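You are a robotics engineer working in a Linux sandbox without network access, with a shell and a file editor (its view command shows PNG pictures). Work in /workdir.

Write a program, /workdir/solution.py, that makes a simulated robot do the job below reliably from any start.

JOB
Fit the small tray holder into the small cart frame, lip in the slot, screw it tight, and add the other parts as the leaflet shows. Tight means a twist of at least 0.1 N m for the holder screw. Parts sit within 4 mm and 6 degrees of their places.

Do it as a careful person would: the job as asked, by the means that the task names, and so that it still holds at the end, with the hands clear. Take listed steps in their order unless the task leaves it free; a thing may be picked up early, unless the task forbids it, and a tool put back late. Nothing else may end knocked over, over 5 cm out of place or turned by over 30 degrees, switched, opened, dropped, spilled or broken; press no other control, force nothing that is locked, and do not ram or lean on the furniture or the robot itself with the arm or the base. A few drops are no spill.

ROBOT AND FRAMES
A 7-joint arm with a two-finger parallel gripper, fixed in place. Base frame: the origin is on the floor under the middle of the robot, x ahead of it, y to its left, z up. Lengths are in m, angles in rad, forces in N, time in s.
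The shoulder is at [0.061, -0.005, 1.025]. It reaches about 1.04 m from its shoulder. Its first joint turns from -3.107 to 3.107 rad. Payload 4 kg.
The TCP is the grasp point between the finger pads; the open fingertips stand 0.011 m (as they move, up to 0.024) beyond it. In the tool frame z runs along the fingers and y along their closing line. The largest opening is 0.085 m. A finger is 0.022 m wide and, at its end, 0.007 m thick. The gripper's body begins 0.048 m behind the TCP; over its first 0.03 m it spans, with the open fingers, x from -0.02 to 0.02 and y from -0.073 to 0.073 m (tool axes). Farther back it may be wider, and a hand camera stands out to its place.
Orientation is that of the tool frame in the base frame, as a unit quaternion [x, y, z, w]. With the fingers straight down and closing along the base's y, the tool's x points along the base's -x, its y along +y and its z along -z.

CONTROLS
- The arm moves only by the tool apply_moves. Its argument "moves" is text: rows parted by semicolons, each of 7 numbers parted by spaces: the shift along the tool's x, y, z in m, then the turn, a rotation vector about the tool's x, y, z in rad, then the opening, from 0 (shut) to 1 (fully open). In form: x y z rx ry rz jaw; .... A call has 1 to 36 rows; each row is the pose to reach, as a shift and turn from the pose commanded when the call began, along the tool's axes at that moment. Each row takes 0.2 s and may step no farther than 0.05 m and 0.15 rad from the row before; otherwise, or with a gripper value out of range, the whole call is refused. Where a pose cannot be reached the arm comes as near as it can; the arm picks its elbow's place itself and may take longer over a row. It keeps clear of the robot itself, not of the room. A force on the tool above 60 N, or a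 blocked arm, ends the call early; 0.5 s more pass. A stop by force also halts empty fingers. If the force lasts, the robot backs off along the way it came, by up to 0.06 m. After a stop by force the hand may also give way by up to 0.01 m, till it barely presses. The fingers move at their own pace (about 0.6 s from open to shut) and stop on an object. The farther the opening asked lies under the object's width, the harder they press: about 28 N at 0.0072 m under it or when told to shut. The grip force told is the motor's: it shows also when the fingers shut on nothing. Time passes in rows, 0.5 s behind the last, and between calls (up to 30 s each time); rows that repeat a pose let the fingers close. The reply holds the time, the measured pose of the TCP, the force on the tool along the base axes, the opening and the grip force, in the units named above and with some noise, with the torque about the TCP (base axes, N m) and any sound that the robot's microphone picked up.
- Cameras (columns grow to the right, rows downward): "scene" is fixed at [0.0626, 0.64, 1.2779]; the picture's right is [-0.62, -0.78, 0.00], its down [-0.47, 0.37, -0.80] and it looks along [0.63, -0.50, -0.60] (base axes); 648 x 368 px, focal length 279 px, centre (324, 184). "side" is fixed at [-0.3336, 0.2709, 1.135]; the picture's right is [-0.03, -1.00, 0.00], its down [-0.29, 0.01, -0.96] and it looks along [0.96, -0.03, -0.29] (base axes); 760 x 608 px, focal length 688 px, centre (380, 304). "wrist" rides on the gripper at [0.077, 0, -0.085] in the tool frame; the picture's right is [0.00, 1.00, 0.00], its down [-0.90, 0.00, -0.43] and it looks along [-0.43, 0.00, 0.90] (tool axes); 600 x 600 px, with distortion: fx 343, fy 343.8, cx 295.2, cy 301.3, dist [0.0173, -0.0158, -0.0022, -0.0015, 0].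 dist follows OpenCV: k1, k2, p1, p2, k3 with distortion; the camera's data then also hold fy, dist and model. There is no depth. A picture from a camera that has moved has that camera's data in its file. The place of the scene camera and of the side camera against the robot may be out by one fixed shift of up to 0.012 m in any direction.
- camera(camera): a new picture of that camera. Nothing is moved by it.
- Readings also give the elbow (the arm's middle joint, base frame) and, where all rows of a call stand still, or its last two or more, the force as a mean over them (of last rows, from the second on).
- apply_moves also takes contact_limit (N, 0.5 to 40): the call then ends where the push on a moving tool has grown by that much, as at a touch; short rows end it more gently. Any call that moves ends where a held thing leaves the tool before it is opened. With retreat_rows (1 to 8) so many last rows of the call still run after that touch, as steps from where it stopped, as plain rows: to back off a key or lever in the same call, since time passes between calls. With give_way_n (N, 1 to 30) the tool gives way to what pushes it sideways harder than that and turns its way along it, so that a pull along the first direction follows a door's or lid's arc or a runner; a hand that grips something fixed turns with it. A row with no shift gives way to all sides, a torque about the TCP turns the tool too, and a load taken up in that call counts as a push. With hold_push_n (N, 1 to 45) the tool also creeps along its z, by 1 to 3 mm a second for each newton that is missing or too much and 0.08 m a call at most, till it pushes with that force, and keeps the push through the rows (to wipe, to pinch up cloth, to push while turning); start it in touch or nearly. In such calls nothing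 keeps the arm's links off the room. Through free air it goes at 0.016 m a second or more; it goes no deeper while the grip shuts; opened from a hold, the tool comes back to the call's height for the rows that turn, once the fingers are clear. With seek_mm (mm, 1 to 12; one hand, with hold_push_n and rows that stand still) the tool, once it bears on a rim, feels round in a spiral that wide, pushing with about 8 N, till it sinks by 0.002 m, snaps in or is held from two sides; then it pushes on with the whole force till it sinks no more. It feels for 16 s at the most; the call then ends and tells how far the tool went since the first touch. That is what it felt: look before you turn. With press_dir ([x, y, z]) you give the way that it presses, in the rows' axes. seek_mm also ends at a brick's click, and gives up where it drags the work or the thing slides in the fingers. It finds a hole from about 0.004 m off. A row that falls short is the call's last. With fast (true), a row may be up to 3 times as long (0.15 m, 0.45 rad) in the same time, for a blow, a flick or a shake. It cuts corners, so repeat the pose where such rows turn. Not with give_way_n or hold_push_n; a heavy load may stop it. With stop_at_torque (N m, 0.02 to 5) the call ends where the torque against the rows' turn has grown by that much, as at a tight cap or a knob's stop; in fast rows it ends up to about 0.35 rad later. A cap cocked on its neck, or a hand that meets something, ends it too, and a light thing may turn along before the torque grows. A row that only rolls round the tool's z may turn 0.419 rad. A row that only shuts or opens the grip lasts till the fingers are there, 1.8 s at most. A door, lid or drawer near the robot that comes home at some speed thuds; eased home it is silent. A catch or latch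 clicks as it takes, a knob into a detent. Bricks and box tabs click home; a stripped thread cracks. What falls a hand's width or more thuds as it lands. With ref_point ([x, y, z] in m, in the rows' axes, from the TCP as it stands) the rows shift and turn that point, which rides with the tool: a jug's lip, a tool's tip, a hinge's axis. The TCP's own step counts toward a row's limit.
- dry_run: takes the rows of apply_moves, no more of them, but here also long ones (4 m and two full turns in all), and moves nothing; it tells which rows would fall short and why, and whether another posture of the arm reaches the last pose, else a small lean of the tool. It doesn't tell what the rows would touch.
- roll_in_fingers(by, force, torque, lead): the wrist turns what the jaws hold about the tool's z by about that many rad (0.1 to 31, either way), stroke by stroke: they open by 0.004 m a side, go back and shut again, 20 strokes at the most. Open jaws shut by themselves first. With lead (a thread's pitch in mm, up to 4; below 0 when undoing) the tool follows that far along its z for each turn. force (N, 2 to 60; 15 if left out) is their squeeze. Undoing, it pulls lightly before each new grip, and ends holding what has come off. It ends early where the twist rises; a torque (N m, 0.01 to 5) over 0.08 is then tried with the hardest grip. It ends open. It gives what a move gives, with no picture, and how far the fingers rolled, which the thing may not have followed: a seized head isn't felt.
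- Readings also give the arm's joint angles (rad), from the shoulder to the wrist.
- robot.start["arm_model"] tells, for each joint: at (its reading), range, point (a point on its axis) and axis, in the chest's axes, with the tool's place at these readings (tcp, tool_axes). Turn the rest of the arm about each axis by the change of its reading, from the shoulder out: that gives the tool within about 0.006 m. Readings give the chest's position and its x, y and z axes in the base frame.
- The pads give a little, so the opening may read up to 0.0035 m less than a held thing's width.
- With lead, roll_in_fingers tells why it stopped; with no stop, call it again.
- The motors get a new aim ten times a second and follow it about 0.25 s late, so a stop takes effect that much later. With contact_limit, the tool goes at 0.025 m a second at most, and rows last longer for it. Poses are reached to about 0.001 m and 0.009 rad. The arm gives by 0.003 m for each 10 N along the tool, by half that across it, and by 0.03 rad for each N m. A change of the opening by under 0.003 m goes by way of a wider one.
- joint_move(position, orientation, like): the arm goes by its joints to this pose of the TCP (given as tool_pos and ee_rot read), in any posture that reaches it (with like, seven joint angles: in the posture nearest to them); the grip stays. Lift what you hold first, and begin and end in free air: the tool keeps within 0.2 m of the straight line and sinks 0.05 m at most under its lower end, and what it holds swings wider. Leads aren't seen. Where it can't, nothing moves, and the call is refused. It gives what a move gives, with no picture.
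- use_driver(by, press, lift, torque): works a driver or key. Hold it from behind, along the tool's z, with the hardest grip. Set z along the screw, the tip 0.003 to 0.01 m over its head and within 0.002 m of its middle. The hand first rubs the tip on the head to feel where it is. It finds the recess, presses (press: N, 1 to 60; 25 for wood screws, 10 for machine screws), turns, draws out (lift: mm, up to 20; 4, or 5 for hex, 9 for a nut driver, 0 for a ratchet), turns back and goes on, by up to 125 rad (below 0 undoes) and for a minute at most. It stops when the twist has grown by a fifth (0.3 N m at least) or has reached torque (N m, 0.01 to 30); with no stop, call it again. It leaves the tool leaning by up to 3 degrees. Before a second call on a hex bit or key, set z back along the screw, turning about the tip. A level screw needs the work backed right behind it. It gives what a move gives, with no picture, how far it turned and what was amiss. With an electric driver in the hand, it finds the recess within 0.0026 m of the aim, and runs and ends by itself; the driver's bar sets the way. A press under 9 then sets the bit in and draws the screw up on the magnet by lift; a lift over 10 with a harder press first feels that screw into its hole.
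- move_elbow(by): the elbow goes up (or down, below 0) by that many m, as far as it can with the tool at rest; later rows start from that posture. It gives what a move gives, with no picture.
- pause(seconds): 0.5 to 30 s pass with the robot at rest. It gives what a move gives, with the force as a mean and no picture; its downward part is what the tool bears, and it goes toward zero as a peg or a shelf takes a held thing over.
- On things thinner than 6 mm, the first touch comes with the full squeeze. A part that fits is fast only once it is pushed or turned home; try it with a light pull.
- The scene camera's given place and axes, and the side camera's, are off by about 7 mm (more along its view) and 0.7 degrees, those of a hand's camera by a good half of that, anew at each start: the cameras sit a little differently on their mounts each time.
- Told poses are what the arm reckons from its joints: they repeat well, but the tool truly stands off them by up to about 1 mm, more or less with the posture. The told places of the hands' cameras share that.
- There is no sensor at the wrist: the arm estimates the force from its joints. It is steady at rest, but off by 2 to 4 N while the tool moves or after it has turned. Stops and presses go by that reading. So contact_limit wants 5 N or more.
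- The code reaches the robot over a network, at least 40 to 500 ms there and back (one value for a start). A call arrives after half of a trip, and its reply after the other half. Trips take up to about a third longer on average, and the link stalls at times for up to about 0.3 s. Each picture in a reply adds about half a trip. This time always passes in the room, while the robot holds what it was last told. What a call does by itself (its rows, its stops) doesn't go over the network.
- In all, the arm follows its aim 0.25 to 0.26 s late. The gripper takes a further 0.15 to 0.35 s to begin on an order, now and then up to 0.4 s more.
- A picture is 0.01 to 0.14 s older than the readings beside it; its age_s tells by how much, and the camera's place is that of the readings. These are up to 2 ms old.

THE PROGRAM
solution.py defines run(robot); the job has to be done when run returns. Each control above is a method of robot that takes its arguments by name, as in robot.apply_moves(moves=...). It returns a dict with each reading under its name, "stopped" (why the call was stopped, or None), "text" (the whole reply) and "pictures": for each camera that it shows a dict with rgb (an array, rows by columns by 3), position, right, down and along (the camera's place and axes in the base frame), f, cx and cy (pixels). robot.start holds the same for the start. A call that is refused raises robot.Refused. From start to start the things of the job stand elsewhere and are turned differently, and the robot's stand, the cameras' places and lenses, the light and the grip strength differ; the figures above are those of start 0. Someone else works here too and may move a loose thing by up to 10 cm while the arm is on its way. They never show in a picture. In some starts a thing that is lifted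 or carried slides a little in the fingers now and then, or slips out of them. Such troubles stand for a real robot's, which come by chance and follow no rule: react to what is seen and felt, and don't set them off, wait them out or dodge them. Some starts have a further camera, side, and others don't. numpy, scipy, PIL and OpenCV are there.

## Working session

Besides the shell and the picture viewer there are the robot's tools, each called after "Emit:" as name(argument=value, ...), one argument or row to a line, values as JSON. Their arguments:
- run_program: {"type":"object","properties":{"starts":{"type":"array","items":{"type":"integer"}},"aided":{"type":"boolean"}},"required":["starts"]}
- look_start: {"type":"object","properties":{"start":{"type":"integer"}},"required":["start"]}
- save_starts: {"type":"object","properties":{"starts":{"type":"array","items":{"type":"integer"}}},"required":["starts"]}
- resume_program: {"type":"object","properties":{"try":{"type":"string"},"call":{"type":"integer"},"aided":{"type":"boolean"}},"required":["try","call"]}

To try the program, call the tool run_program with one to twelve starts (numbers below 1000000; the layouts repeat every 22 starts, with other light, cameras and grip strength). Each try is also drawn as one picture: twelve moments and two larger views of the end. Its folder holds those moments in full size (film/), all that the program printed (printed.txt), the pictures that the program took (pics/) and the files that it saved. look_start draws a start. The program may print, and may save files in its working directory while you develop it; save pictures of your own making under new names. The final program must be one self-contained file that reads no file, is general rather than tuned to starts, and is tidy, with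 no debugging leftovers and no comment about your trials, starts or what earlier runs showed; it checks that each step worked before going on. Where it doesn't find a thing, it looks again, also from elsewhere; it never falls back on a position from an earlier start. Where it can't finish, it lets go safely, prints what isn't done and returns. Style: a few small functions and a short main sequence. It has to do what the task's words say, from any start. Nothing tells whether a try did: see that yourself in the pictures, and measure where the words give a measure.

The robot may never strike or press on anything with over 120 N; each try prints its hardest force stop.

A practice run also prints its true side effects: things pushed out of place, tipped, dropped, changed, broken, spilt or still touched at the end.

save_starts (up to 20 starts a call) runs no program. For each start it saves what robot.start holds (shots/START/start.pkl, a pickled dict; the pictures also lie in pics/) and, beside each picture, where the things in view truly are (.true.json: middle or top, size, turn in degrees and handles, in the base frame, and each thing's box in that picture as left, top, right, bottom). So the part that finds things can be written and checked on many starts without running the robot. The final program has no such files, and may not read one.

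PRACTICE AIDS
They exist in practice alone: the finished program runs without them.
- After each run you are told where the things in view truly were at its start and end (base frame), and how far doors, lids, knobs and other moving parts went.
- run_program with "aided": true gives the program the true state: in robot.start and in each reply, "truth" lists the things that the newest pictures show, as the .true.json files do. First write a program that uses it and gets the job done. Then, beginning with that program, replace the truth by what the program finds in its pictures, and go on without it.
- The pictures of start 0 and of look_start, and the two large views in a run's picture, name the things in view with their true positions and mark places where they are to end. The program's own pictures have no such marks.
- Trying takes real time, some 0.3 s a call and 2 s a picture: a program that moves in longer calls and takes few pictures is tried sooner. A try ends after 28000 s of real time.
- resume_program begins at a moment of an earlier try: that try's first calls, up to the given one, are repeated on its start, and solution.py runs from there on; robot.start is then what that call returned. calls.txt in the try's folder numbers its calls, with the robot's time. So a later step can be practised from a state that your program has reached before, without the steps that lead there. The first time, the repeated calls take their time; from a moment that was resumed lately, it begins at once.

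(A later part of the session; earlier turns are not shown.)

```bash
cd /workdir/dev; cat p6_*.py p8_*.py
```

```text
# ---------------------------------------------------------------- planning

CRUISE_Z = BENCH_Z + 122 * MM
STAND_OFF = mm(z=-45)
Way = namedtuple("Way", "cost slant")
Move = namedtuple("Move", "cost grip goal slant_out slant_in slide")
NO_WAY = Way(np.inf, UP)
SLANTS = np.array([(0.25, 0, 1), (-0.25, 0, 1), (0, 0.25, 1), (0, -0.25, 1)])


def collides(bodies, path, obstacles, margin):
    """Whether bodies that ride with the tool come within a margin (mm) of an obstacle along a path."""
    for (A, B), (shape, T), (other, U) in product(zip(path, path[1:]), bodies, obstacles):
        A, B = inv(U) @ A @ T, inv(U) @ B @ T
        a, b = apply(A, shape.middle), apply(B, shape.middle)
        if norm((a + b) / 2 - other.middle) < shape.radius + other.radius + norm(b - a) / 2 + margin * MM and (
                other.cuts(apply(A, shape.points), apply(B, shape.points), margin * MM).any()
                or shape.cuts(apply(inv(A), other.points), apply(inv(B), other.points), margin * MM).any()):
            return True
    return False


def lowest(bodies, T):
    return min(apply(T @ U, shape.points)[:, 2].min() for shape, U in bodies)


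def cruise(T, bodies, slant=UP, over=0):
    """The pose, along a slant from the given one, at which the bodies pass over the frame and over a height."""
    return pose(max(0, max(CRUISE_Z, over + 20 * MM) - lowest(bodies, T)) * slant) @ T


def high_place(T, lean=0.0):
    """A pose like the given one, but high over the bench, near the robot, and with a share of its lean."""
    azimuth, radius, _, roll = polar(T)[:4]
    return from_polar(azimuth, min(radius, 0.48), BENCH_Z + 0.33, np.clip(roll, -2.6, 2.6), *lean * polar(T)[4:])


def strain(T):
    """How awkward a tool pose is, counted in degrees of lean."""
    return norm(polar(T)[4:]) / DEG + 1.5 * polar(T)[3] ** 2 if T[2, 2] < -0.45 and reachable(T) else np.inf


def access(thing, T, grip, others, seated, lifted=True):
    """The best way for the hand to come to a thing at a pose, and to leave with it.

    Things are set down, and taken out of seats, plumb; else the whole way may slant.
    """
    tool, empty = T @ grip.tool, hand(np.eye(4), max(grip.free, grip.width))
    if strain(tool) == np.inf or lowest(hand(np.eye(4), grip.width), tool) < BENCH_Z + 0.3 * MM:
        return NO_WAY
    load, back, raised = [(thing.shape, inv(grip.tool))], tool @ STAND_OFF, mm(z=thing.rise) @ tool
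    plumb, scrape = lifted and (seated or T is not thing.pose), min(2, thing.shape.radius / MM / 20 - 1)
    if plumb and not seated and collides(load, [mm(z=4) @ tool, raised], others, scrape - 1):
        return NO_WAY
    costs = {1.5: 40, 4: 15, 9: 0}
    for margin in list(costs):
        if collides(empty, [back, mm(z=margin + thing.drop * seated) @ tool, raised][:2 + plumb], others, margin):
            costs = {m: cost for m, cost in costs.items() if m < margin}
            break
    for margin, slant in product(reversed(costs), [UP, tool[:3, 2] / tool[2, 2], *SLANTS]):
        start = raised if plumb else pose(12 * MM * slant) @ tool
        legs = [[back, cruise(back, empty, slant, thing.top(T))], [start, cruise(start, empty + load, slant)]][:1 + lifted]
        if (all(reachable(U) for leg in legs for U in leg) and not any(collides(empty, leg, others, margin) for leg in legs)
                and not (lifted and collides(load, legs[1], others, scrape - 2 * seated))):
            return Way(strain(tool) + costs[margin] + grip.cost, slant)
    return NO_WAY


def carry(holds, start, goals, way):
    """The best move that lifts a thing, by one of the holds, from a pose to one of the goals."""
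    first, best = [(strain(start @ grip.tool) + 2 * grip.cost, grip) for grip in holds], None
    pairs = [(cost + strain(goal @ grip.tool), grip, goal) for cost, grip in first if cost < np.inf for goal in goals]
    for least, grip, goal in sorted(pairs, key=lambda pair: pair[0]):
        bound = best.cost if best else np.inf
        if least < bound and way(start, grip).cost < bound and way(start, grip).cost + way(goal, grip).cost < bound:
            out, end = way(start, grip), way(goal, grip)
            best = Move(out.cost + end.cost, grip, goal, out.slant, end.slant, False)
    return best


def track(start, goal):
    """Poses along the straight line between two poses."""
    return [pose(k * (goal - start)[:3, 3]) @ start @ pose(turn=k * turn_of(inv(start) @ goal)) for k in np.linspace(0, 1, 17)]


def slide(thing, goal, others):
    """The best move that slides a thing over the bench to a goal."""
    path = [mm(z=5) @ T for T in track(thing.pose, goal)[::2]]
    if not thing.drags or collides([(thing.shape, np.eye(4))], path[1:], others, 2):
        return None
    for grip in sorted([*thing.grips, *thing.drags], key=lambda g: strain(thing.pose @ g.tool) + strain(goal @ g.tool)):
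        tools = [T @ grip.tool for T in path]
        if all(map(reachable, tools)) and not collides(hand(np.eye(4), grip.width), tools, others, 3):
            out, end = (access(thing, T, grip, others, False, lifted=False) for T in (thing.pose, goal))
            if out.cost + end.cost < np.inf:
                return Move(out.cost + end.cost, grip, goal, out.slant, end.slant, True)


def free_spots(shape, T, others, room=10):
    """Poses on the bench round a given one where a shape has room, the nearest first."""
    middle, steps = apply(T, shape.middle), [k * (37 + 2 * abs(k)) for k in range(-8, 9)]
    for x, y, turn in sorted(product(steps, steps, (0, 30, -30, 60, -60, 90, -90)), key=lambda s: norm(np.array(s))):
        U = mm(x, y) @ pose(middle) @ deg(z=turn) @ pose(-middle) @ T
        if not collides([(shape, np.eye(4))], [U, mm(z=130) @ U], others, room):
            yield U


def plan(thing, holds, goals, others, seated):
    """The moves that take a thing to one of the goals by one of the holds: directly, or with a change of grip on the bench."""
    known = {}

    def way(T, grip):
        key = (*np.rint((T @ grip.tool).ravel() * 1e4), grip.free)
        if key not in known:
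            known[key] = access(thing, T, grip, others, thing.seated if T is thing.pose else seated and any(T is U for U in goals))
        return known[key]

    def by_way_of_bench(first_holds):
        first_holds = [grip for grip in first_holds if way(thing.pose, grip).cost < np.inf]
        for spot in islice(free_spots(thing.shape, near, others), 150 if first_holds or thing.drags else 0):
            last = carry(holds, spot, goals, way)
            first = last and (carry(first_holds, thing.pose, [spot], way) or slide(thing, spot, others))
            if first:
                return [first, last]
        return []

    near = goals[0] if thing.seated else thing.laid()
    steady = not (thing.seated and seated) and (thing.parking is None or not upright(near))
    for choice in (list, variants):
        direct = carry(choice(holds), thing.pose, goals, way)
        if moves := [direct] if direct else steady and by_way_of_bench(choice(thing.grips)):
            return moves
    return []


def turns(T, symmetry):
    """A pose, turned by multiples of so many degrees."""
    return [T @ deg(z=a) for a in range(0, 360, max(symmetry, 30))]


def steps(w):
    return [
        ("find the parts", w.take_stock),
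        ("clear the frame", w.clear_frame),
        ("fit the holder", lambda: w.attempt(w.put, w.holder, w.frame, mm(z=47))),
        ("put in the first screw", lambda: w.attempt(w.start_screw, w.screws[0], SCREW_HOLES[0])),
        ("put in the second screw", lambda: w.attempt(w.start_screw, w.screws[1], SCREW_HOLES[1])),
        ("tighten the screws", lambda: w.attempt(w.drive_screws, w.driver)),
        ("put the screwdriver back", lambda: w.attempt(w.put_back, w.driver)),
        ("hang in the cup", lambda: w.attempt(w.put, w.cup, w.holder, mm(z=-26.8))),
        ("lay in the foil insert", lambda: w.attempt(w.put, w.foil, w.holder, mm(z=-25.3))),
        ("lay on the drip tray", lambda: w.attempt(w.put, w.tray, w.holder, mm(z=18.9))),
        ("put in the strainer", lambda: w.attempt(w.put, w.strainer, w.tray, mm(z=-5))),
        ("push in the hose clip", lambda: w.attempt(w.put, w.clip, w.frame, CLIP_HOLE, PRESSING))]


def run(robot):
    worker = Worker(robot)
    todo = steps(worker)
    try:
        while todo:
            todo[0][1]()
            del todo[0]
    except (Fault, robot.Refused) as trouble:
        print(f"Stopped: {trouble}. Not done: {', '.join(name for name, _ in todo)}.")
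    worker.withdraw()
```

```bash
cd /workdir/dev; cat p7_*.py
```

```text
# ---------------------------------------------------------------- looking round the bench

FRAME_LABEL = np.array([[(x, y, 83.7) for x in range(26, 62, 2)] for y in range(99, 109, 2)]) * MM
MOUNT_PLAY = (4, 4, 4, 0.5, 0.5, 0.5)
SURVEY = (-240, -50), (-470, -50), (-470, 200), (-240, 200), (0, 210), (260, 200), (490, 150), (490, -50), (260, -50), (0, -150)


class Bench:
    """Knows where the things are."""

    def __init__(self, robot):
        self.robot, self.arm, self.things = robot, Arm(robot), catalogue()
        (self.frame, self.block, self.leaflet, self.holder, self.tray, self.cup, self.foil,
         self.driver, self.strainer, self.clip, *self.screws) = self.things
        self.held = self.grip = self.planned = self.origin = None
        self.loose = list(SCREW_HOLES)

    def others(self, thing=None):
        known = [(t.shape, t.pose) for t in self.things if t.pose is not None and t is not thing]
        return known + [(SURROUNDS, self.frame.pose)]

    def bodies(self):
        """What rides with the tool."""
        return hand(np.eye(4), self.arm.width) + ([(self.held.shape, inv(self.grip.tool))] if self.held else [])

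    def route(self, goal):
        """The stops on the way to a pose: by high places near the robot if something is in between."""
        arm = self.arm
        bodies = self.bodies() + hand(np.eye(4), arm.opening)[:self.held is None]

        def snags(stops):
            path = [T for start, stop in zip([None] + stops, stops) for T in arm.path(stop, 60, start)]
            hits = collides(bodies, [arm.aim] + path, self.others(self.held), 7)
            return sum(not reachable(T) for T in path) + hits * (3 if stops[1:] else 1000)

        routes = [[goal]] + [[high_place(arm.aim, lean), high_place(goal, lean), goal] for lean in (1, 0.5, 0)]
        return next((stops for stops in routes if not snags(stops)), None) or min(routes, key=snags)

    def travel(self, goal, exactly=True):
        """Go to a pose through free air."""
        arm = self.arm
        for stop in self.route(goal):
            stopped = arm.move(stop, 40)
            if arm.short and not close(arm.at, stop, 20, 10):
                stopped = arm.move(high_place(arm.aim)) or arm.swing(high_place(stop)) or arm.move(stop)
            need(not stopped, stopped)
        if abs(arm.joints[2]) > 0.6:
            arm.read(self.robot.move_elbow(by=0.3))
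        if exactly and not close(arm.at, goal, 1.5, 1.2):
            arm.go(goal)

    def look_at(self, point, distance, roll=0, lean=0):
        """A list with one view of a point, or with none if the hand cannot get there."""
        T = viewpoint(point, distance, roll, lean)
        if T is None or collides(self.bodies(), [T, T], self.others(), 15):
            return []
        self.travel(T, exactly=False)
        return [self.arm.look()]

    def find_frame(self):
        """Find the frame, and tell its rear by the label there."""
        arm, frame, views = self.arm, self.frame, []

        def view_from_afar(point, distance):
            arm.swing(viewpoint(point, distance, lean=8))
            self.robot.pause(seconds=0.5)
            return arm.look()

        for azimuth in (30, -30, 0, 60, -60):
            views.append(view_from_afar(apply(deg(z=azimuth), (0.55, 0, BENCH_Z)), 500))
            T = max(matches(frame, frame.rests, views, (pose((0.45, 0, BENCH_Z)), 0.45, 0.8), []), key=lambda m: m.score).pose
            if len(views) > 1 and viewpoint(T[:3, 3], 400) is not None:
                view = view_from_afar(T[:3, 3], 400)
                fits = [fit(FRAME, U, [view], play=(15, 15, 5, 0, 0, 5), reach=16) for U in turns(T, 90)]
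                T, share = max(fits, key=lambda f: f[1] + 2 * sample(view.tones, view.project(apply(f[0], FRAME_LABEL)))[..., 0].std())
                if share > 0.5:
                    frame.pose = pose((BENCH_Z - T[2, 3]) * UP) @ T
                    return view
        raise Fault("the frame is not to be seen")

    def take_stock(self):
        """Measure the frame from all sides, which also tells how the camera sits, and find everything else."""
        frame, views = self.frame, [self.find_frame()]
        for distance, roll, lean in ((330, 55, -10), (330, -125, 0), (330, 125, 0), (300, 0, 32)):
            views += self.look_at(apply(frame.pose, UP * 0.05), distance, roll, lean)
            frame.pose, _ = fit(FRAME, frame.pose, views, reach=16, mount_play=MOUNT_PLAY)
        for x, y in SURVEY:
            views += self.look_at((frame.pose @ mm(x, y))[:3, 3], 380)
        frame.pose, share = fit(FRAME, frame.pose, views, mount_play=MOUNT_PLAY)
        need(share > 0.5, "the frame could not be measured")
        block = frame.pose @ mm(-275, 100)
        self.block.pose, _ = fit(BLOCK, block, nearest_views(views, BLOCK, block, []), reach=16)
        for thing in self.things[2:]:
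            area = (frame.pose @ mm(0, 300), 0.36, 0.2) if thing is self.leaflet else (frame.pose @ mm(0, 80), 0.59, 0.32)
            match = best_match(thing, matches(thing, thing.rests, views, area, self.others()), views, self.others())
            thing.pose = match and match.pose
        for thing in self.things[3:]:
            if thing.pose is None:
                self.seek(thing)

    def seek(self, thing):
        """Look for a thing anew: where it was last, then all over the bench."""
        points, last = [(self.frame.pose @ mm(x, y))[:3, 3] for x, y in ((0, 0), *SURVEY)], None
        if thing.pose is not None:
            last = np.r_[thing.middle()[:2], BENCH_Z + 0.04]
            points = [last] + sorted(points, key=lambda point: norm(point - last)) + [last]
        self.arm.opening = 85
        for point in points:
            views = [view for roll, lean in ((-100, -12), (0, 22), (100, -12)) for view in self.look_at(point, 300, roll, lean)]
            if match := views and search(thing, point, point is last, views, self.others(thing)[:-1]):
                thing.pose = match.pose
                thing.seated = any(thing.near(seat, 12, 40) for seat in thing.seats)
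                return
        raise Fault(f"the {thing.name} is not to be seen")

    def confirm(self, thing):
        """Look at a thing: False if it is not where it is thought to be; else its pose is refined."""
        view, others = self.arm.look(), self.others(thing)
        if thing.blurs(thing.pose) or len(view.outline(thing.shape, thing.pose, others)) < 20:
            return True
        T, share = thing.refit([view], others)
        if share > 0.52:
            thing.pose = T
        return share > 0.52


# ---------------------------------------------------------------- handling

SLIPS = [np.eye(4), mm(z=5), deg(y=12), deg(y=-12)]
TRIES = 6


class Worker(Bench):
    def pick(self, thing, grip, slant=UP):
        arm = self.arm
        arm.opening = grip.free
        self.travel(cruise(thing.pose @ grip.tool @ STAND_OFF, hand(np.eye(4), grip.free), slant, thing.top(thing.pose)))
        arm.ease(thing.pose @ grip.tool @ STAND_OFF)
        need(self.confirm(thing), f"the {thing.name} is not where it was")
        arm.go(thing.pose @ grip.tool @ STAND_OFF)
        need(arm.feel(thing.pose @ grip.tool, 3) < 2.5, f"something is in the way to the {thing.name}")
        need(arm.jaw(grip.squeeze) > 0.5 * grip.width, f"the fingers missed the {thing.name}")
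        tool = grip.tool @ pose((inv(thing.pose @ grip.tool) @ arm.at)[:3, 3] * [1, 0, 1])
        if thing is self.clip and upright(thing.pose):
            tool = squared(thing.shape, tool, arm.width)
        self.held, self.planned, self.grip = thing, grip, grip._replace(tool=tool)
        self.origin = thing.pose, self.frame if thing.seated else None
        thing.home = thing.pose if thing.home is None else thing.home

    def check_hold(self):
        """See that the held thing is still there, and how it sits in the fingers; returns the view."""
        arm, thing, view = self.arm, self.held, self.arm.look()
        thing.pose = was = arm.at @ inv(self.grip.tool)
        pads, others = arm.at @ mm(z=fingertip(arm.width) - 5), self.others(thing)
        play, share, support = (thing.shape.radius * 20, 0.5, 3, 1, 6, 3), 0, 0
        for slip in SLIPS:
            T, part = fit(thing.shape, pads @ slip @ inv(pads) @ was, [view], others, play, pads)
            count = part * len(view.outline(thing.shape, T, others))
            if slip is SLIPS[0] or (part > max(0.7, share + 0.15) and count > 1.2 * support):
                thing.pose, share, support = T if part > 0.6 else was, part, count
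        self.grip = self.grip._replace(tool=inv(thing.pose) @ arm.at)
        if arm.width < 0.5 * self.grip.width or (self.grip.squeeze and share < 0.45):
            self.held = None
            raise Fault(f"the {thing.name} left the fingers")
        return view

    def lift(self, slant=UP):
        out = self.held.pose[:3, 2] if self.held.seated else slant
        self.arm.ease(pose(out * self.held.rise * MM) @ self.arm.aim, 15)
        self.held.seated = False
        self.arm.go(cruise(self.arm.aim, self.bodies(), slant), 15)

    def line_up(self, goal, base, height):
        """Hold the thing so many mm over its goal and look at both; returns the corrected goal."""
        self.arm.ease(mm(z=height + 5) @ goal @ self.grip.tool)
        view = self.check_hold()
        if base:
            T, share = fit(base.shape, base.pose, [view], self.others(base), (1, 1, 0, 0, 0, 0.1), pose(goal[:3, 3]), 12)
            if share > 0.52:
                goal, base.pose = T @ inv(base.pose) @ goal, T
        self.arm.go(mm(z=height) @ goal @ self.grip.tool, 5)
        return goal

    def approach(self, goals, seated):
        """Take the held thing over the goal that best suits its hold; returns that goal and the slant to leave by."""
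        thing = self.held
        for _ in range(3):
            ways = [(access(thing, T, self.planned, self.others(thing), seated), T) for T in goals]
            way, goal = min(ways, key=lambda pair: pair[0].cost)
            need(way.cost < np.inf, f"the {thing.name} cannot be put there as it is held")
            thing.seats += (goal,) * seated
            self.travel(cruise(mm(z=thing.rise) @ goal @ self.grip.tool, self.bodies(), way.slant))
            self.check_hold()
            if close(self.grip.tool, self.planned.tool, 6, 6):
                break
            self.planned = self.grip
        return goal, way.slant

    def place(self, goals, base=None):
        """Lower the held thing onto the bench, or into its seat in `base`, and let go."""
        arm, thing = self.arm, self.held
        goal, slant = self.approach(goals, base is not None)
        for _ in range(3):
            goal = self.line_up(goal, base, thing.rise - 5)
            arm.heard = ""
            gap = arm.feel(goal @ self.grip.tool, 2)
            if gap > thing.drop + 1.5 and thing.parking is not None:
                gap = arm.seek_hole(goal @ self.grip.tool)
            if gap < thing.drop + 1.5 and ((thing, base) != (self.clip, self.frame) or arm.snap_in(goal @ self.grip.tool)):
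                return self.release(goal, base is not None, slant)
        raise Fault(f"the {thing.name} does not go down into its place")

    def drag(self, goal, slant):
        """Slide the held thing over the bench, and let go."""
        for T in track(self.arm.aim, mm(z=1) @ goal @ self.grip.tool)[4::4]:
            self.arm.ease(T, 15)
        self.release(goal, False, slant)

    def release(self, goal, seated, slant=UP):
        """Let go, draw back, and see that the thing stays at the goal."""
        arm, thing = self.arm, self.held
        arm.heard = ""
        arm.jaw(self.grip.free)
        thing.pose, thing.seated, self.held = goal, seated, None
        thing.seats += (goal,) * seated
        arm.go(arm.aim @ STAND_OFF, 8)
        seen = self.confirm(thing)
        arm.go(cruise(arm.aim, self.bodies(), slant, thing.top(goal)), 20)
        if not (seen and thing.sits(goal)) or "pop" in arm.heard:
            raise Astray(f"the {thing.name} does not sit as it should")

    def bring(self, thing, goals, base=None, holds=None):
        """Take a thing to one of the goals; False if there is no way to do so."""
        for _ in range(3):
            moves = plan(thing, holds or thing.grips, goals, self.others(thing), base is not None)
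            if not moves:
                return False
            move = moves[0]
            self.pick(thing, move.grip, move.slant_out)
            if not move.slide:
                self.lift(move.slant_out)
            if len(moves) == 1:
                self.place(goals, base)
                return True
            with suppress(Astray):
                if move.slide:
                    self.drag(move.goal, move.slant_in)
                else:
                    self.place([move.goal])
            self.seek(thing)
        return False

    def clear_spots(self, thing, T):
        """Free spots for a thing near a pose, outside the frame."""
        return list(islice((U for U in free_spots(thing.shape, T, self.others(thing), 18) if not self.in_frame(U)), 60))

    def set_aside(self, thing):
        """Take a thing to where it is easier to get at: upright into its hole in the block, or else into the open.

        What lies face down is tilted until it tips over by itself.
        """
        if thing.parking is not None and self.bring(thing, turns(self.block.pose @ thing.parking, 1), self.block):
            return
        ways = [(thing.laid(), thing.grips), (mm(z=2) @ thing.laid(), thing.rough_grips())]
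        if thing.pose[2, 2] < -0.3:
            ways[0] = mm(z=3) @ thing.laid(lying(thing.shape, 120 if thing.pose[2, 2] < -0.9 else 25)), thing.grips
        with suppress(Astray):
            need(any(self.bring(thing, self.clear_spots(thing, T), holds=holds) for T, holds in ways if holds),
                 f"the hand cannot get at the {thing.name}")
        self.seek(thing)

    def in_frame(self, T):
        return abs(apply(inv(self.frame.pose), T[:3, 3])[:2]).max() < 120 * MM

    def put(self, thing, base, seat, holds=None):
        """Put a thing into its seat in another, unless it sits there."""
        for _ in range(5):
            goals = turns(base.pose @ seat, thing.symmetry)
            if (thing.seated and thing.sits(goals[0]) and thing is not self.clip) or self.bring(thing, goals, base, holds):
                return
            self.set_aside(thing)
        raise Fault(f"the {thing.name} cannot be brought in")

    def let_go(self):
        """Set down what is held, where it is safe, and draw the hand back."""
        arm, thing = self.arm, self.held
        with suppress(Fault, self.robot.Refused):
            if thing:
                self.check_hold()
                goals, base = ([self.origin[0]], self.origin[1])
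                if thing.parking is not None and upright(goals[0]):
                    goals, base = turns(self.block.pose @ thing.parking, 1), self.block
                arm.ease(cruise(arm.aim, self.bodies()))
                self.place(goals, base)
        with suppress(Fault, self.robot.Refused):
            if self.held:
                arm.feel(pose((BENCH_Z - lowest(self.bodies(), arm.aim)) * UP) @ arm.aim, 3, 6)
        if thing:
            thing.pose, self.held = arm.at @ inv(self.grip.tool) if self.held else thing.pose, None
            arm.jaw(self.grip.free)
        if lowest(self.bodies(), arm.aim) < CRUISE_Z - 2 * MM:
            arm.feel(arm.aim @ STAND_OFF, 5, 15)
            arm.feel(cruise(arm.aim, self.bodies(), arm.aim[:3, 2] / arm.aim[2, 2]), 5, 15)

    def withdraw(self):
        """Let go of everything and take the hand well clear of the work."""
        with suppress(Fault, self.robot.Refused):
            self.let_go()
            self.travel(high_place(self.arm.aim))

    def attempt(self, step, thing, *details):
        """Do a step with a thing; after a mishap, find the thing again and start over."""
        for tries in range(1, TRIES + 1):
            try:
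                return step(thing, *details)
            except (Fault, self.robot.Refused):
                self.let_go()
                if tries == TRIES:
                    raise
            self.seek(thing)

    # ------------------------------------------------------------ the steps of the job

    def clear_frame(self):
        """Take out the parts that lie in the frame, where the holder would shut them in."""
        def ease_of_grip(thing):
            return min(access(thing, thing.pose, grip, self.others(thing), False).cost for grip in thing.grips)

        while inside := [thing for thing in self.things if thing.grips and self.in_frame(thing.pose)]:
            self.attempt(self.set_aside, min(inside, key=ease_of_grip) if inside[1:] else inside[0])

    def start_screw(self, screw, hole):
        """Put a screw into its hole and run it down with the fingers."""
        if not (screw.seated and self.in_frame(screw.pose)):
            self.put(screw, self.frame, hole)
        self.pick(screw, min(FROM_ABOVE, key=lambda grip: strain(screw.pose @ grip.tool)))
        down = any(self.arm.read(self.robot.roll_in_fingers(by=14, force=15, torque=0.04, lead=1.0)) for _ in range(5))
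        self.release(self.frame.pose @ hole @ RUN_DOWN, True)
        need(down, f"the {screw.name} does not run down")

    def tighten(self, hole):
        """Turn the screw in a hole with the held screwdriver until the twist is reached."""
        arm = self.arm
        head = min(turns(self.frame.pose @ hole @ RUN_DOWN @ mm(z=22), 1), key=lambda T: strain(T @ self.grip.tool))
        self.travel(cruise(head @ self.grip.tool, self.bodies()))
        self.check_hold()
        for _ in range(4):
            head = self.line_up(head, self.frame, 6)
            stopped = arm.read(self.robot.use_driver(by=20, press=10, lift=4, torque=0.4))
            arm.ease(mm(z=15) @ arm.aim, 20)
            if "twist" in (stopped or ""):
                return
        raise Fault("a screw does not get tight")

    def drive_screws(self, driver):
        """Stand the screwdriver in the clip's hole, so that it can be taken from behind, and tighten the screws."""
        if self.loose:
            if not driver.seated:
                self.put(driver, self.frame, DRIVER_STAND, [grip for grip in driver.grips if not grip.cost])
            stand = max(turns(self.frame.pose @ DRIVER_STAND, 1), key=lambda T: T[:3, 0] @ driver.pose[:3, 0])
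            self.pick(driver, min(FROM_BEHIND, key=lambda grip: strain(driver.pose @ grip.tool)))
            self.lift()
            while self.loose:
                self.tighten(self.loose[-1])
                self.loose.pop()
            self.place([stand], self.frame)

    def put_back(self, thing):
        if thing.seated or not close(thing.pose @ pose(thing.shape.middle), thing.home @ pose(thing.shape.middle), 20, 15):
            need(self.bring(thing, [thing.home]), f"the {thing.name} cannot be put back")
```

```bash
cd /workdir; cat dev/d.sh; cat dev/drop.py; cat dev/build.py; ls runs | tail -10; for s in 2 19; do echo == $s; sh dev/d.sh 048_start$s "DROP screwdriver" 40 | head -60; done
```

```text
# d.sh RUN from-pattern [n] : compact log from a pattern on
sed -n "/$2/,\$p" /workdir/runs/$1/log.txt | grep -vE "move_elbow|^   base|^   w |SEEK|match [a-z ]* None|'heard': 'thud'" | sed -E "s/(first|second) screw/scr/g; s/  */ /g; s/\[ /[/g; s/ \]/]/g; s/(-?[0-9]+)\.[0-9]?([] ])/\1\2/g; s/'//g; s/roll.lean //; s/moved \[[^]]*\] //; s/stopped in row [0-9]+: //; s/the force on the tool changed.*/force/" | cut -c1-${4:-130} | head -${3:-20}

# ---- forced drops (dev only)
RNG=np.random.default_rng(int(time.time()*1e3)%2**31); DROPPED=set(); DUE=[None]
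_pk=Worker.pick
def _pick2(s,th,g,*a):
    DUE[0]=None; _pk(s,th,g,*a)
    if th.name not in DROPPED and any(k in th.name for k in DROP) and not any(g is q for q in list(FROM_ABOVE)+list(th.drags)): DUE[0]=LAST['clock']+RNG.uniform(2.5,13)
Worker.pick=_pick2
_rows=Arm.rows
def _rows2(s,poses,**o):
    if DUE[0] and W.held and LAST['clock']+.2*len(poses)+.5>DUE[0] and len(poses)>1 and 'seek_mm' not in o:
        k=int(np.clip((DUE[0]-LAST['clock'])/.2,0,len(poses)-1)); P=(poses+[poses[-1]]*4)[:k+3]; DUE[0]=None; DROPPED.add(W.held.name); g=W.grip
        mv="; ".join(" ".join("%.6f"%v for v in (*T[:3,3],*turn_of(T),(s.opening if i<k else g.free)/85)) for i,T in enumerate(inv(s.aim)@U for U in P))
        r=s.robot.apply_moves(moves=mv); s.aim=P[-1]; s.read(r); _rows(s,[s.aim]*3); _rows(s,[s.aim]); print('  @%d DROP'%LAST['n'],W.held.name,FP(s.at@inv(g.tool)))
        return 'the held thing left the tool'
    return _rows(s,poses,**o)
Arm.rows=_rows2
_at=Worker.attempt
def _attempt(s,step,th,*a):
    if th.pose is None: return
    try: _at(s,step,th,*a); RESULT.append(th.name[-5:]+('+' if th.name in DROPPED else ''))
    except (Fault,s.robot.Refused) as e:
        RESULT.append('FAIL %s: %s'%(th.name,str(e)[-40:]))
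        if th is s.holder or th is s.cup or th is s.foil or th is s.tray: raise
        th.pose=None if th is not s.tray else th.pose
Worker.attempt=_attempt
TRIES=3; _if=Worker.in_frame; Worker.in_frame=lambda s,T:T is not None and _if(s,T)
if FAST:
    Worker.start_screw=lambda s,screw,hole: s.put(screw,s.frame,hole)
    Worker.tighten=lambda s,hole: s.travel(cruise(min(turns(s.frame.pose@hole,1),key=lambda T:strain(T@s.grip.tool))@s.grip.tool,s.bodies()))
if RNG.random()<.5: DROP=[k for k in DROP if k!='holder']
import sys,glob
a=dict(x.split('=') for x in sys.argv[1:])
s=''.join(open(f).read() for f in sorted(glob.glob('/workdir/dev/p[0-9]_*.py')))
if not a.get('final'):
    s+='\nMAXF=%s'%a.get('maxf',4)+'\nSTATE=%r\nSKIP=%r\n'%(open(a['state'],'rb').read() if 'state' in a else None,a['skip'].split(',') if 'skip' in a else [])+open('/workdir/dev/dbg.py').read()
    if 'drop' in a: s+='\nDROP=%r;FAST=%s\n'%(a['drop'].split(','),a.get('fast',1))+open('/workdir/dev/drop.py').read()
    if 'extra' in a: s+=open(a['extra']).read()
open('/workdir/solution.py','w').write(s); compile(s,'s','exec')
047_start20
047_start3
048_start13
048_start16
048_start18
048_start19
048_start2
048_start20
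048_start3
048_start7
== 2
 @313 DROP screwdriver [-383 -4 85] y-115 t87.0
 release at [-383 -4 4] y-115 t87.0
 @318 confirm screwdriver 0.05 [-383 -4 4] y-115 t86 TRUE d[-16 15 2] t79
 @319 FAULT the screwdriver does not sit as it should 
 match screwdriver [-349 -43 4] y-156 t86 0.86/0.43 alt [-625 -177 4] y28 t86 0.24/0.40 TRUE d[-0 3 2] t79
 match screwdriver [-349 -43 4] y-156 t86 0.86/0.43 alt [-625 -177 4] y28 t86 0.24/0.40 TRUE d[-0 3 2] t79
 @327 pick screwdriver [-349 -43 4] y-156 t86 [-98 0 42] w 33
 @331 confirm screwdriver 0.76 [-350 -43 4] y-156 t86 TRUE d[-0 4 2] t79
 @340 hold screwdriver w29 [0.78, 0.70, 0.55, 0.54] [-1 -0 -0 -0 -0 -0] TRUE d[1 4 -0] t87
 @340 over [106 0 0] y150 t0 [-82 -1 -44]
 @342 hold screwdriver w29 [0.77, 0.67, 0.56, 0.54] [0 0 -0 -0 -0 -0] TRUE d[1 4 0] t87
 release at [106 -0 0] y150 t0.2
 @348 confirm screwdriver 0.56 [107 -1 0] y149 t1 TRUE d[1 4 -0] t88
 @349 pick screwdriver [107 -1 0] y149 t1 [-84 -1 1] w 33
 @352 confirm screwdriver 0.51 [107 -1 0] y149 t1 TRUE d[1 4 -0] t88
 @352 FAULT the screwdriver is not where it was 
 match screwdriver [106 4 -0] y157 t0 0.56/0.40 alt [243 -72 4] y-169 t86 0.16/0.14 TRUE d[1 1 -0] t88
 match screwdriver [107 -0 0] y63 t1 0.85/0.30 alt [244 76 18] y-7 t74 0.60/0.30 TRUE d[1 3 -0] t88
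 @358 pick screwdriver [107 -0 0] y63 t1 [9 -1 -1] w 33
 @361 confirm screwdriver 0.89 [105 0 0] y63 t1 TRUE d[1 3 -0] t88
 @370 hold screwdriver w31 [0.88, 0.88, 0.40, 0.38] [-1 -1 1 -0 0 0] TRUE d[1 3 -1] t87
 @370 over [106 -0 0] y60 t0 [6 0 1]
 @372 hold screwdriver w31 [0.94, 0.94, 0.42, 0.39] [-0 0 -0 0 0 -0] TRUE d[2 3 -1] t87
 release at [106 0 1] y60 t0.2
 @378 confirm screwdriver 0.87 [106 2 0] y59 t2 TRUE d[1 2 -0] t86
== put the screwdriver back @379 t=874 cpu=147
 @379 FAULT the screwdriver cannot be put back 
 match screwdriver [110 -4 0] y55 t0 0.66/0.40 alt [81 75 4] y-83 t86 0.47/0.14 TRUE d[0 5 -0] t86
 match screwdriver [106 2 0] y58 t2 0.81/0.30 alt [80 -8 2] y59 t8 0.64/0.30 TRUE d[1 2 -0] t86
 @385 FAULT the screwdriver cannot be put back 
 match screwdriver [109 -4 0] y56 t0 0.61/0.40 alt [81 -51 4] y83 t86 0.37/0.14 TRUE d[0 5 -0] t86
 match screwdriver [107 3 0] y60 t2 0.81/0.30 alt [78 -7 2] y59 t9 0.60/0.30 TRUE d[1 2 -0] t86
 @392 FAULT the screwdriver cannot be put back 
== hang in the cup @392 t=941 cpu=254
 @392 pick grease cup [298 -163 0] y95 t0 [64 0 0] w 48
 @395 confirm grease cup 0.90 [298 -163 0] y95 t0 TRUE d[0 -0 0] t0
 @402 FAULT the grease cup left the fingers 
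 @402 hold grease cup w55 [0.19, 0.31, 0.29, 0.24] [-0 0 0 -0 0 -0] TRUE d[16 -0 -73] t44
 @508 FAULT the grease cup is not to be seen 
Stopped: the grease cup is not to be seen. Not done: hang in the cup, lay in the foil insert, lay on the drip tray, put in the str
== 19
 @302 DROP screwdriver [-389 138 94] y-121 t86.6
 @302 FAULT the held thing left the tool 
 @303 FAULT the screwdriver left the fingers 
 @303 hold screwdriver w0 [0.16, 0.17, 0.18, 0.16] [0 -0 0 -0 0 -0] TRUE d[20 -5 -88] t101
 match screwdriver [-381 138 4] y-116 t86 0.78/0.42 alt [-495 -145 4] y72 t86 0.26/0.33 TRUE d[2 -0 1] t101
 match screwdriver [-380 138 4] y-116 t86 0.96/0.30 alt [-495 -145 4] y72 t86 0.26/0.33 TRUE d[2 -0 1] t101
 @312 FAULT the hand cannot get at the screwdriver 
 match screwdriver [-380 138 4] y-116 t86 0.80/0.42 alt [-503 -148 4] y70 t86 0.27/0.34 TRUE d[3 -0 1] t101
 match screwdriver [-380 138 4] y-116 t86 0.80/0.42 alt [-503 -148 4] y70 t86 0.27/0.34 TRUE d[3 -0 1] t101
 @319 pick screwdriver [-380 138 4] y-116 t86 [-47 0 32] w 33
 @323 confirm screwdriver 0.60 [-380 138 4] y-116 t86 TRUE d[2 -0 1] t101
 @332 hold screwdriver w29 [0.82, 0.79, 0.71, 0.64] [-2 1 -0 -0 -0 -1] TRUE d[-1 -1 0] t87
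 @332 over [106 0 0] y150 t0 [-83 -0 -54]
 @334 hold screwdriver w29 [0.82, 0.74, 0.80, 0.63] [0 -0 -0 -0 -0 -0] TRUE d[-1 -1 0] t87
 release at [105 -0 0] y150 t0.1
 @340 confirm screwdriver 0.62 [112 -4 0] y155 t3 TRUE d[-3 -0 -0] t85
 @341 pick screwdriver [112 -4 0] y155 t3 [-81 -3 3] w 33
 @346 confirm screwdriver 0.64 [110 -2 0] y155 t3 TRUE d[-3 -1 -0] t85
 @355 hold screwdriver w30 [0.82, 0.89, 0.33, 0.45] [3 0 0 -0 -1 4] TRUE d[-2 -1 0] t86
 @355 over [106 -0 0] y150 t0 [-90 -0 1]
 @357 hold screwdriver w30 [0.85, 0.80, 0.33, 0.50] [1 -0 0 -0 -0 2] TRUE d[-1 -2 0] t86
 release at [105 -0 0] y150 t0.0
 @363 confirm screwdriver 0.60 [108 -3 0] y147 t3 TRUE d[-2 -1 -0] t86
== put the screwdriver back @364 t=930 cpu=167
 @364 pick screwdriver [108 -3 0] y147 t3 [-88 -1 -52] w 33
 @367 confirm screwdriver 0.66 [113 -5 0] y151 t5 TRUE d[-4 -0 -0] t86
 @376 hold screwdriver w29 [0.71, 0.87, 0.75, 0.61] [5 -0 -0 -0 -0 0] TRUE d[2 -2 3] t109
 @376 over [-389 136 4] y-122 t86 [-55 0 32]
 @378 hold screwdriver w29 [0.82, 0.79, 0.78, 0.62] [-0 -0 -0 -0 -0 -0] TRUE d[1 -1 2] t109
 release at [-388 136 5] y-122 t86.8
 @384 confirm screwdriver 0.62 [-390 135 4] y-123 t86 TRUE d[2 -1 1] t101
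 match screwdriver [-390 135 4] y-123 t86 0.76/0.42 alt [-492 -45 4] y58 t86 0.23/0.42 TRUE d[3 -1 1] t101
 match screwdriver [-390 135 4] y-123 t86 0.93/0.30 alt [-492 -45 4] y58 t86 0.23/0.42 TRUE d[3 -1 2] t101
 @393 FAULT the screwdriver cannot be put back 
 match screwdriver [-390 135 4] y-123 t86 0.77/0.42 alt [-491 -45 4] y59 t86 0.24/0.42 TRUE d[3 -1 1] t101
 match screwdriver [-390 135 4] y-123 t86 0.94/0.30 alt [-491 -45 4] y59 t86 0.24/0.42 TRUE d[3 -1 1] t101
 @400 FAULT the screwdriver cannot be put back 
 match screwdriver [-390 135 4] y-123 t86 0.74/0.42 alt [-566 -115 4] y53 t86 0.24/0.39 TRUE d[3 -1 1] t101
 match screwdriver [-390 135 3] y-123 t86 0.92/0.30 alt [-566 -115 4] y53 t86 0.24/0.39 TRUE d[3 -1 1] t101
 @407 FAULT the screwdriver cannot be put back 
```

```bash
cd /workdir; for s in 2 19 16 7; do echo == $s; sh dev/d.sh 048_start$s "DROP first screw" 75 | sed '/== tighten/,$d' | grep -v "^ release" | head -42; done
```

```text
== 2
 @186 DROP scr [-119 -3 122] y-19 t0.3
 @186 FAULT the held thing left the tool 
 @187 FAULT the scr left the fingers 
 @187 hold scr w0 [0.00, 0.00, 0.00, 0.00] [0 0 -0 -0 -0 -0] TRUE d[-20 12 -129] t80
 match scr [-131 1 2] y141 t80 0.91/0.30 alt [52 -46 65] y-134 t23 0.53/0.25 TRUE d[0 0 -0] t80
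 match scr [-131 1 2] y141 t80 0.91/0.30 alt [52 -46 65] y-134 t23 0.53/0.25 TRUE d[0 0 -0] t80
 @197 pick scr [-131 1 2] y141 t80 [-62 -0 22] w 21.660129583545185
 @202 confirm scr 0.51 [-131 1 2] y141 t80 TRUE d[0 0 -0] t80
 @205 FAULT the fingers missed the scr 
 match scr [-166 -56 2] y39 t80 0.87/0.26 alt [-145 41 2] y51 t80 0.82/0.26 TRUE d[0 0 -0] t80
 match scr [-166 -56 2] y39 t80 0.87/0.26 alt [-145 41 2] y51 t80 0.82/0.26 TRUE d[0 0 -0] t80
 @214 pick scr [-166 -56 2] y39 t80 [142 -0 -32] w 10.6
 @217 confirm scr 0.44 [-166 -56 2] y39 t80 TRUE d[0 0 -0] t80
 @224 apply_moves [-196 -47 148] [2.8, -2.8, -0] 0 {stopped: the held thing left the tool; the commande}
 @224 FAULT the held thing left the tool; the commanded pose is now the measured one 
 @225 FAULT the scr left the fingers 
 @225 hold scr w0 [0.16, 0.06, 0.45, 0.00] [0 -0 0 -0 0 0] TRUE d[-30 -5 -121] t80
== put in the scr @226 t=508 cpu=88
 @226 pick scr [-146 39 0] y1 t0 [-77 -0 -0] w 10.6
 @230 confirm scr 0.00 [-146 39 0] y1 t0 TRUE d[7 10 -7] t80
 @233 FAULT the fingers missed the scr 
 match scr [-237 -53 2] y3 t80 0.91/0.30 alt [-146 40 2] y51 t80 0.90/0.26 TRUE d[0 0 -0] t81
 match scr [-237 -53 2] y3 t80 0.91/0.30 alt [-146 40 2] y51 t80 0.90/0.26 TRUE d[0 0 -0] t81
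 @241 pick scr [-237 -53 2] y3 t80 [98 0 -0] w 10.6
 @244 confirm scr 0.56 [-237 -53 2] y3 t80 TRUE d[0 0 -0] t81
 @251 hold scr w10 [0.80, 0.70, 0.80, 0.71] [-4 -0 0 -1 15 0] TRUE d[0 0 -1] t80
 @251 FAULT the scr cannot be put there as it is held 
 @252 hold scr w10 [0.84, 0.84, 0.78, 0.84] [-0 -0 0 -0 0 0] TRUE d[0 0 -1] t80
 @253 FAULT the scr cannot be put there as it is held 
 @256 DROP scr [-291 -59 111] y35 t83.7
 match scr [-193 -4 2] y-159 t80 0.94/0.37 alt [-427 -123 29] y-135 t5 0.64/0.26 TRUE d[0 0 -0] t81
 match scr [-193 -4 2] y-159 t80 0.94/0.37 alt [-427 -123 29] y-135 t5 0.64/0.26 TRUE d[0 0 -0] t81
 @269 pick scr [-193 -4 2] y-159 t80 [-65 0 60] w 10.6
 @275 confirm scr 0.51 [-193 -4 2] y-159 t80 TRUE d[0 0 -0] t81
 @285 hold scr w10 [0.82, 0.77, 0.77, 0.76] [-1 -0 1 -0 2 0] TRUE d[0 -0 -1] t2
 @285 over [58 -99 75] y30 t0 [158 -1 -23]
 @287 hold scr w10 [0.78, 0.77, 0.69, 0.70] [0 -0 -0 -0 -1 -0] TRUE d[0 0 -1] t4
 @289 apply_moves [45 -105 119] [-0.1, 0.6, 1] 0.0107 {stopped: force
 @290 apply_moves [45 -105 119] [1.2, -0.7, 0] 0.0107 {stopped: force
 @291 apply_moves [44 -107 111] [1.8, -0.7, 0] 0.0107 {stopped: it sank and bears again, or is held from t, the tool went since th
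 @295 confirm scr 0.72 [57 -99 75] y30 t0 TRUE d[0 -0 0] t0
== 19
 @116 DROP scr [-58 -98 85] y-30 t0.2
 @120 confirm scr 0.48 [-58 -99 75] y-30 t0 TRUE d[-13 3 5] t81
 @121 FAULT the scr does not sit as it should 
 @238 FAULT the scr is not to be seen 
== put in the scr @238 t=595 cpu=105
 @238 pick scr [-307 163 0] y-0 t0 [-5 0 0] w 10.6
 @241 confirm scr 0.91 [-307 163 0] y-0 t0 TRUE d[-0 0 0] t0
 @249 DROP scr [-197 126 122] y-7 t0.2
 @249 FAULT the held thing left the tool 
 @250 FAULT the scr left the fingers 
 @250 hold scr w0 [0.00, 0.35, 0.36, 0.00] [-0 0 0 -0 0 -0] TRUE d[-60 25 -129] t80
 match scr [-268 150 2] y-6 t80 0.92/0.35 alt [-20 42 27] y88 t11 0.67/0.20 TRUE d[-0 1 -0] t80
 match scr [-268 150 2] y-6 t80 0.92/0.35 alt [-20 42 27] y88 t11 0.67/0.20 TRUE d[-0 1 -0] t80
 @260 pick scr [-268 150 2] y-6 t80 [84 0 -0] w 10.6
 @263 confirm scr 0.48 [-268 150 2] y-6 t80 TRUE d[-0 1 -0] t80
 @265 apply_moves [-254 149 31] [-1.8, 0.1, 1] 0.0227 {stopped: force
 @266 FAULT something is in the way to the scr 
 match scr [-269 150 2] y-6 t80 0.93/0.36 alt [-238 136 2] y138 t80 0.57/0.19 TRUE d[0 1 -0] t80
 match scr [-269 150 2] y-6 t80 0.93/0.36 alt [-238 136 2] y138 t80 0.57/0.19 TRUE d[0 1 -0] t80
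 @277 pick scr [-269 150 2] y-6 t80 [84 0 -0] w 10.6
 @280 confirm scr 0.51 [-269 150 2] y-6 t80 TRUE d[0 1 -0] t80
 @283 FAULT something is in the way to the scr 
== 16
== 7
 @201 DROP scr [-58 -99 99] y-60 t0.3
 @202 FAULT the scr left the fingers 
 @202 hold scr w0 [0.38, 0.38, 0.44, 0.00] [-0 0 0 0 -0 0] TRUE d[2 8 -20] t73
 match scr [-55 -92 68] y-50 t33 0.82/0.30 alt [-71 49 87] y96 t80 0.62/0.09 TRUE d[-2 -3 12] t73
 @211 pick scr [-55 -92 68] y-50 t33 [-71 -35 33] w 10.6
 @216 confirm scr 0.56 [-56 -94 68] y-52 t33 TRUE d[-1 -2 12] t73
 @219 FAULT the fingers missed the scr 
 match scr [24 -72 2] y84 t80 0.87/0.26 alt [-223 97 17] y-90 t5 0.84/0.40 TRUE d[0 0 -0] t80
 match scr [24 -72 2] y84 t80 0.87/0.26 alt [-223 97 17] y-90 t5 0.84/0.40 TRUE d[0 0 -0] t80
 @228 FAULT the hand cannot get at the scr 
== put in the scr @228 t=522 cpu=138
 @228 pick scr [-346 99 4] y0 t0 [7 0 -0] w 10.6
 @231 confirm scr 0.89 [-346 100 4] y0 t0 TRUE d[0 0 0] t0
 @239 hold scr w10 [0.94, 0.81, 0.83, 0.86] [0 -0 0 -0 0 0] TRUE d[0 0 -0] t1
 @239 over [58 -99 75] y-60 t0 [-0 -0 0]
 @241 hold scr w10 [0.93, 0.86, 0.78, 0.89] [0 0 -0 0 0 0] TRUE d[-0 0 -0] t0
 @246 confirm scr 0.86 [58 -98 75] y-60 t0 TRUE d[-0 0 0] t0
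```

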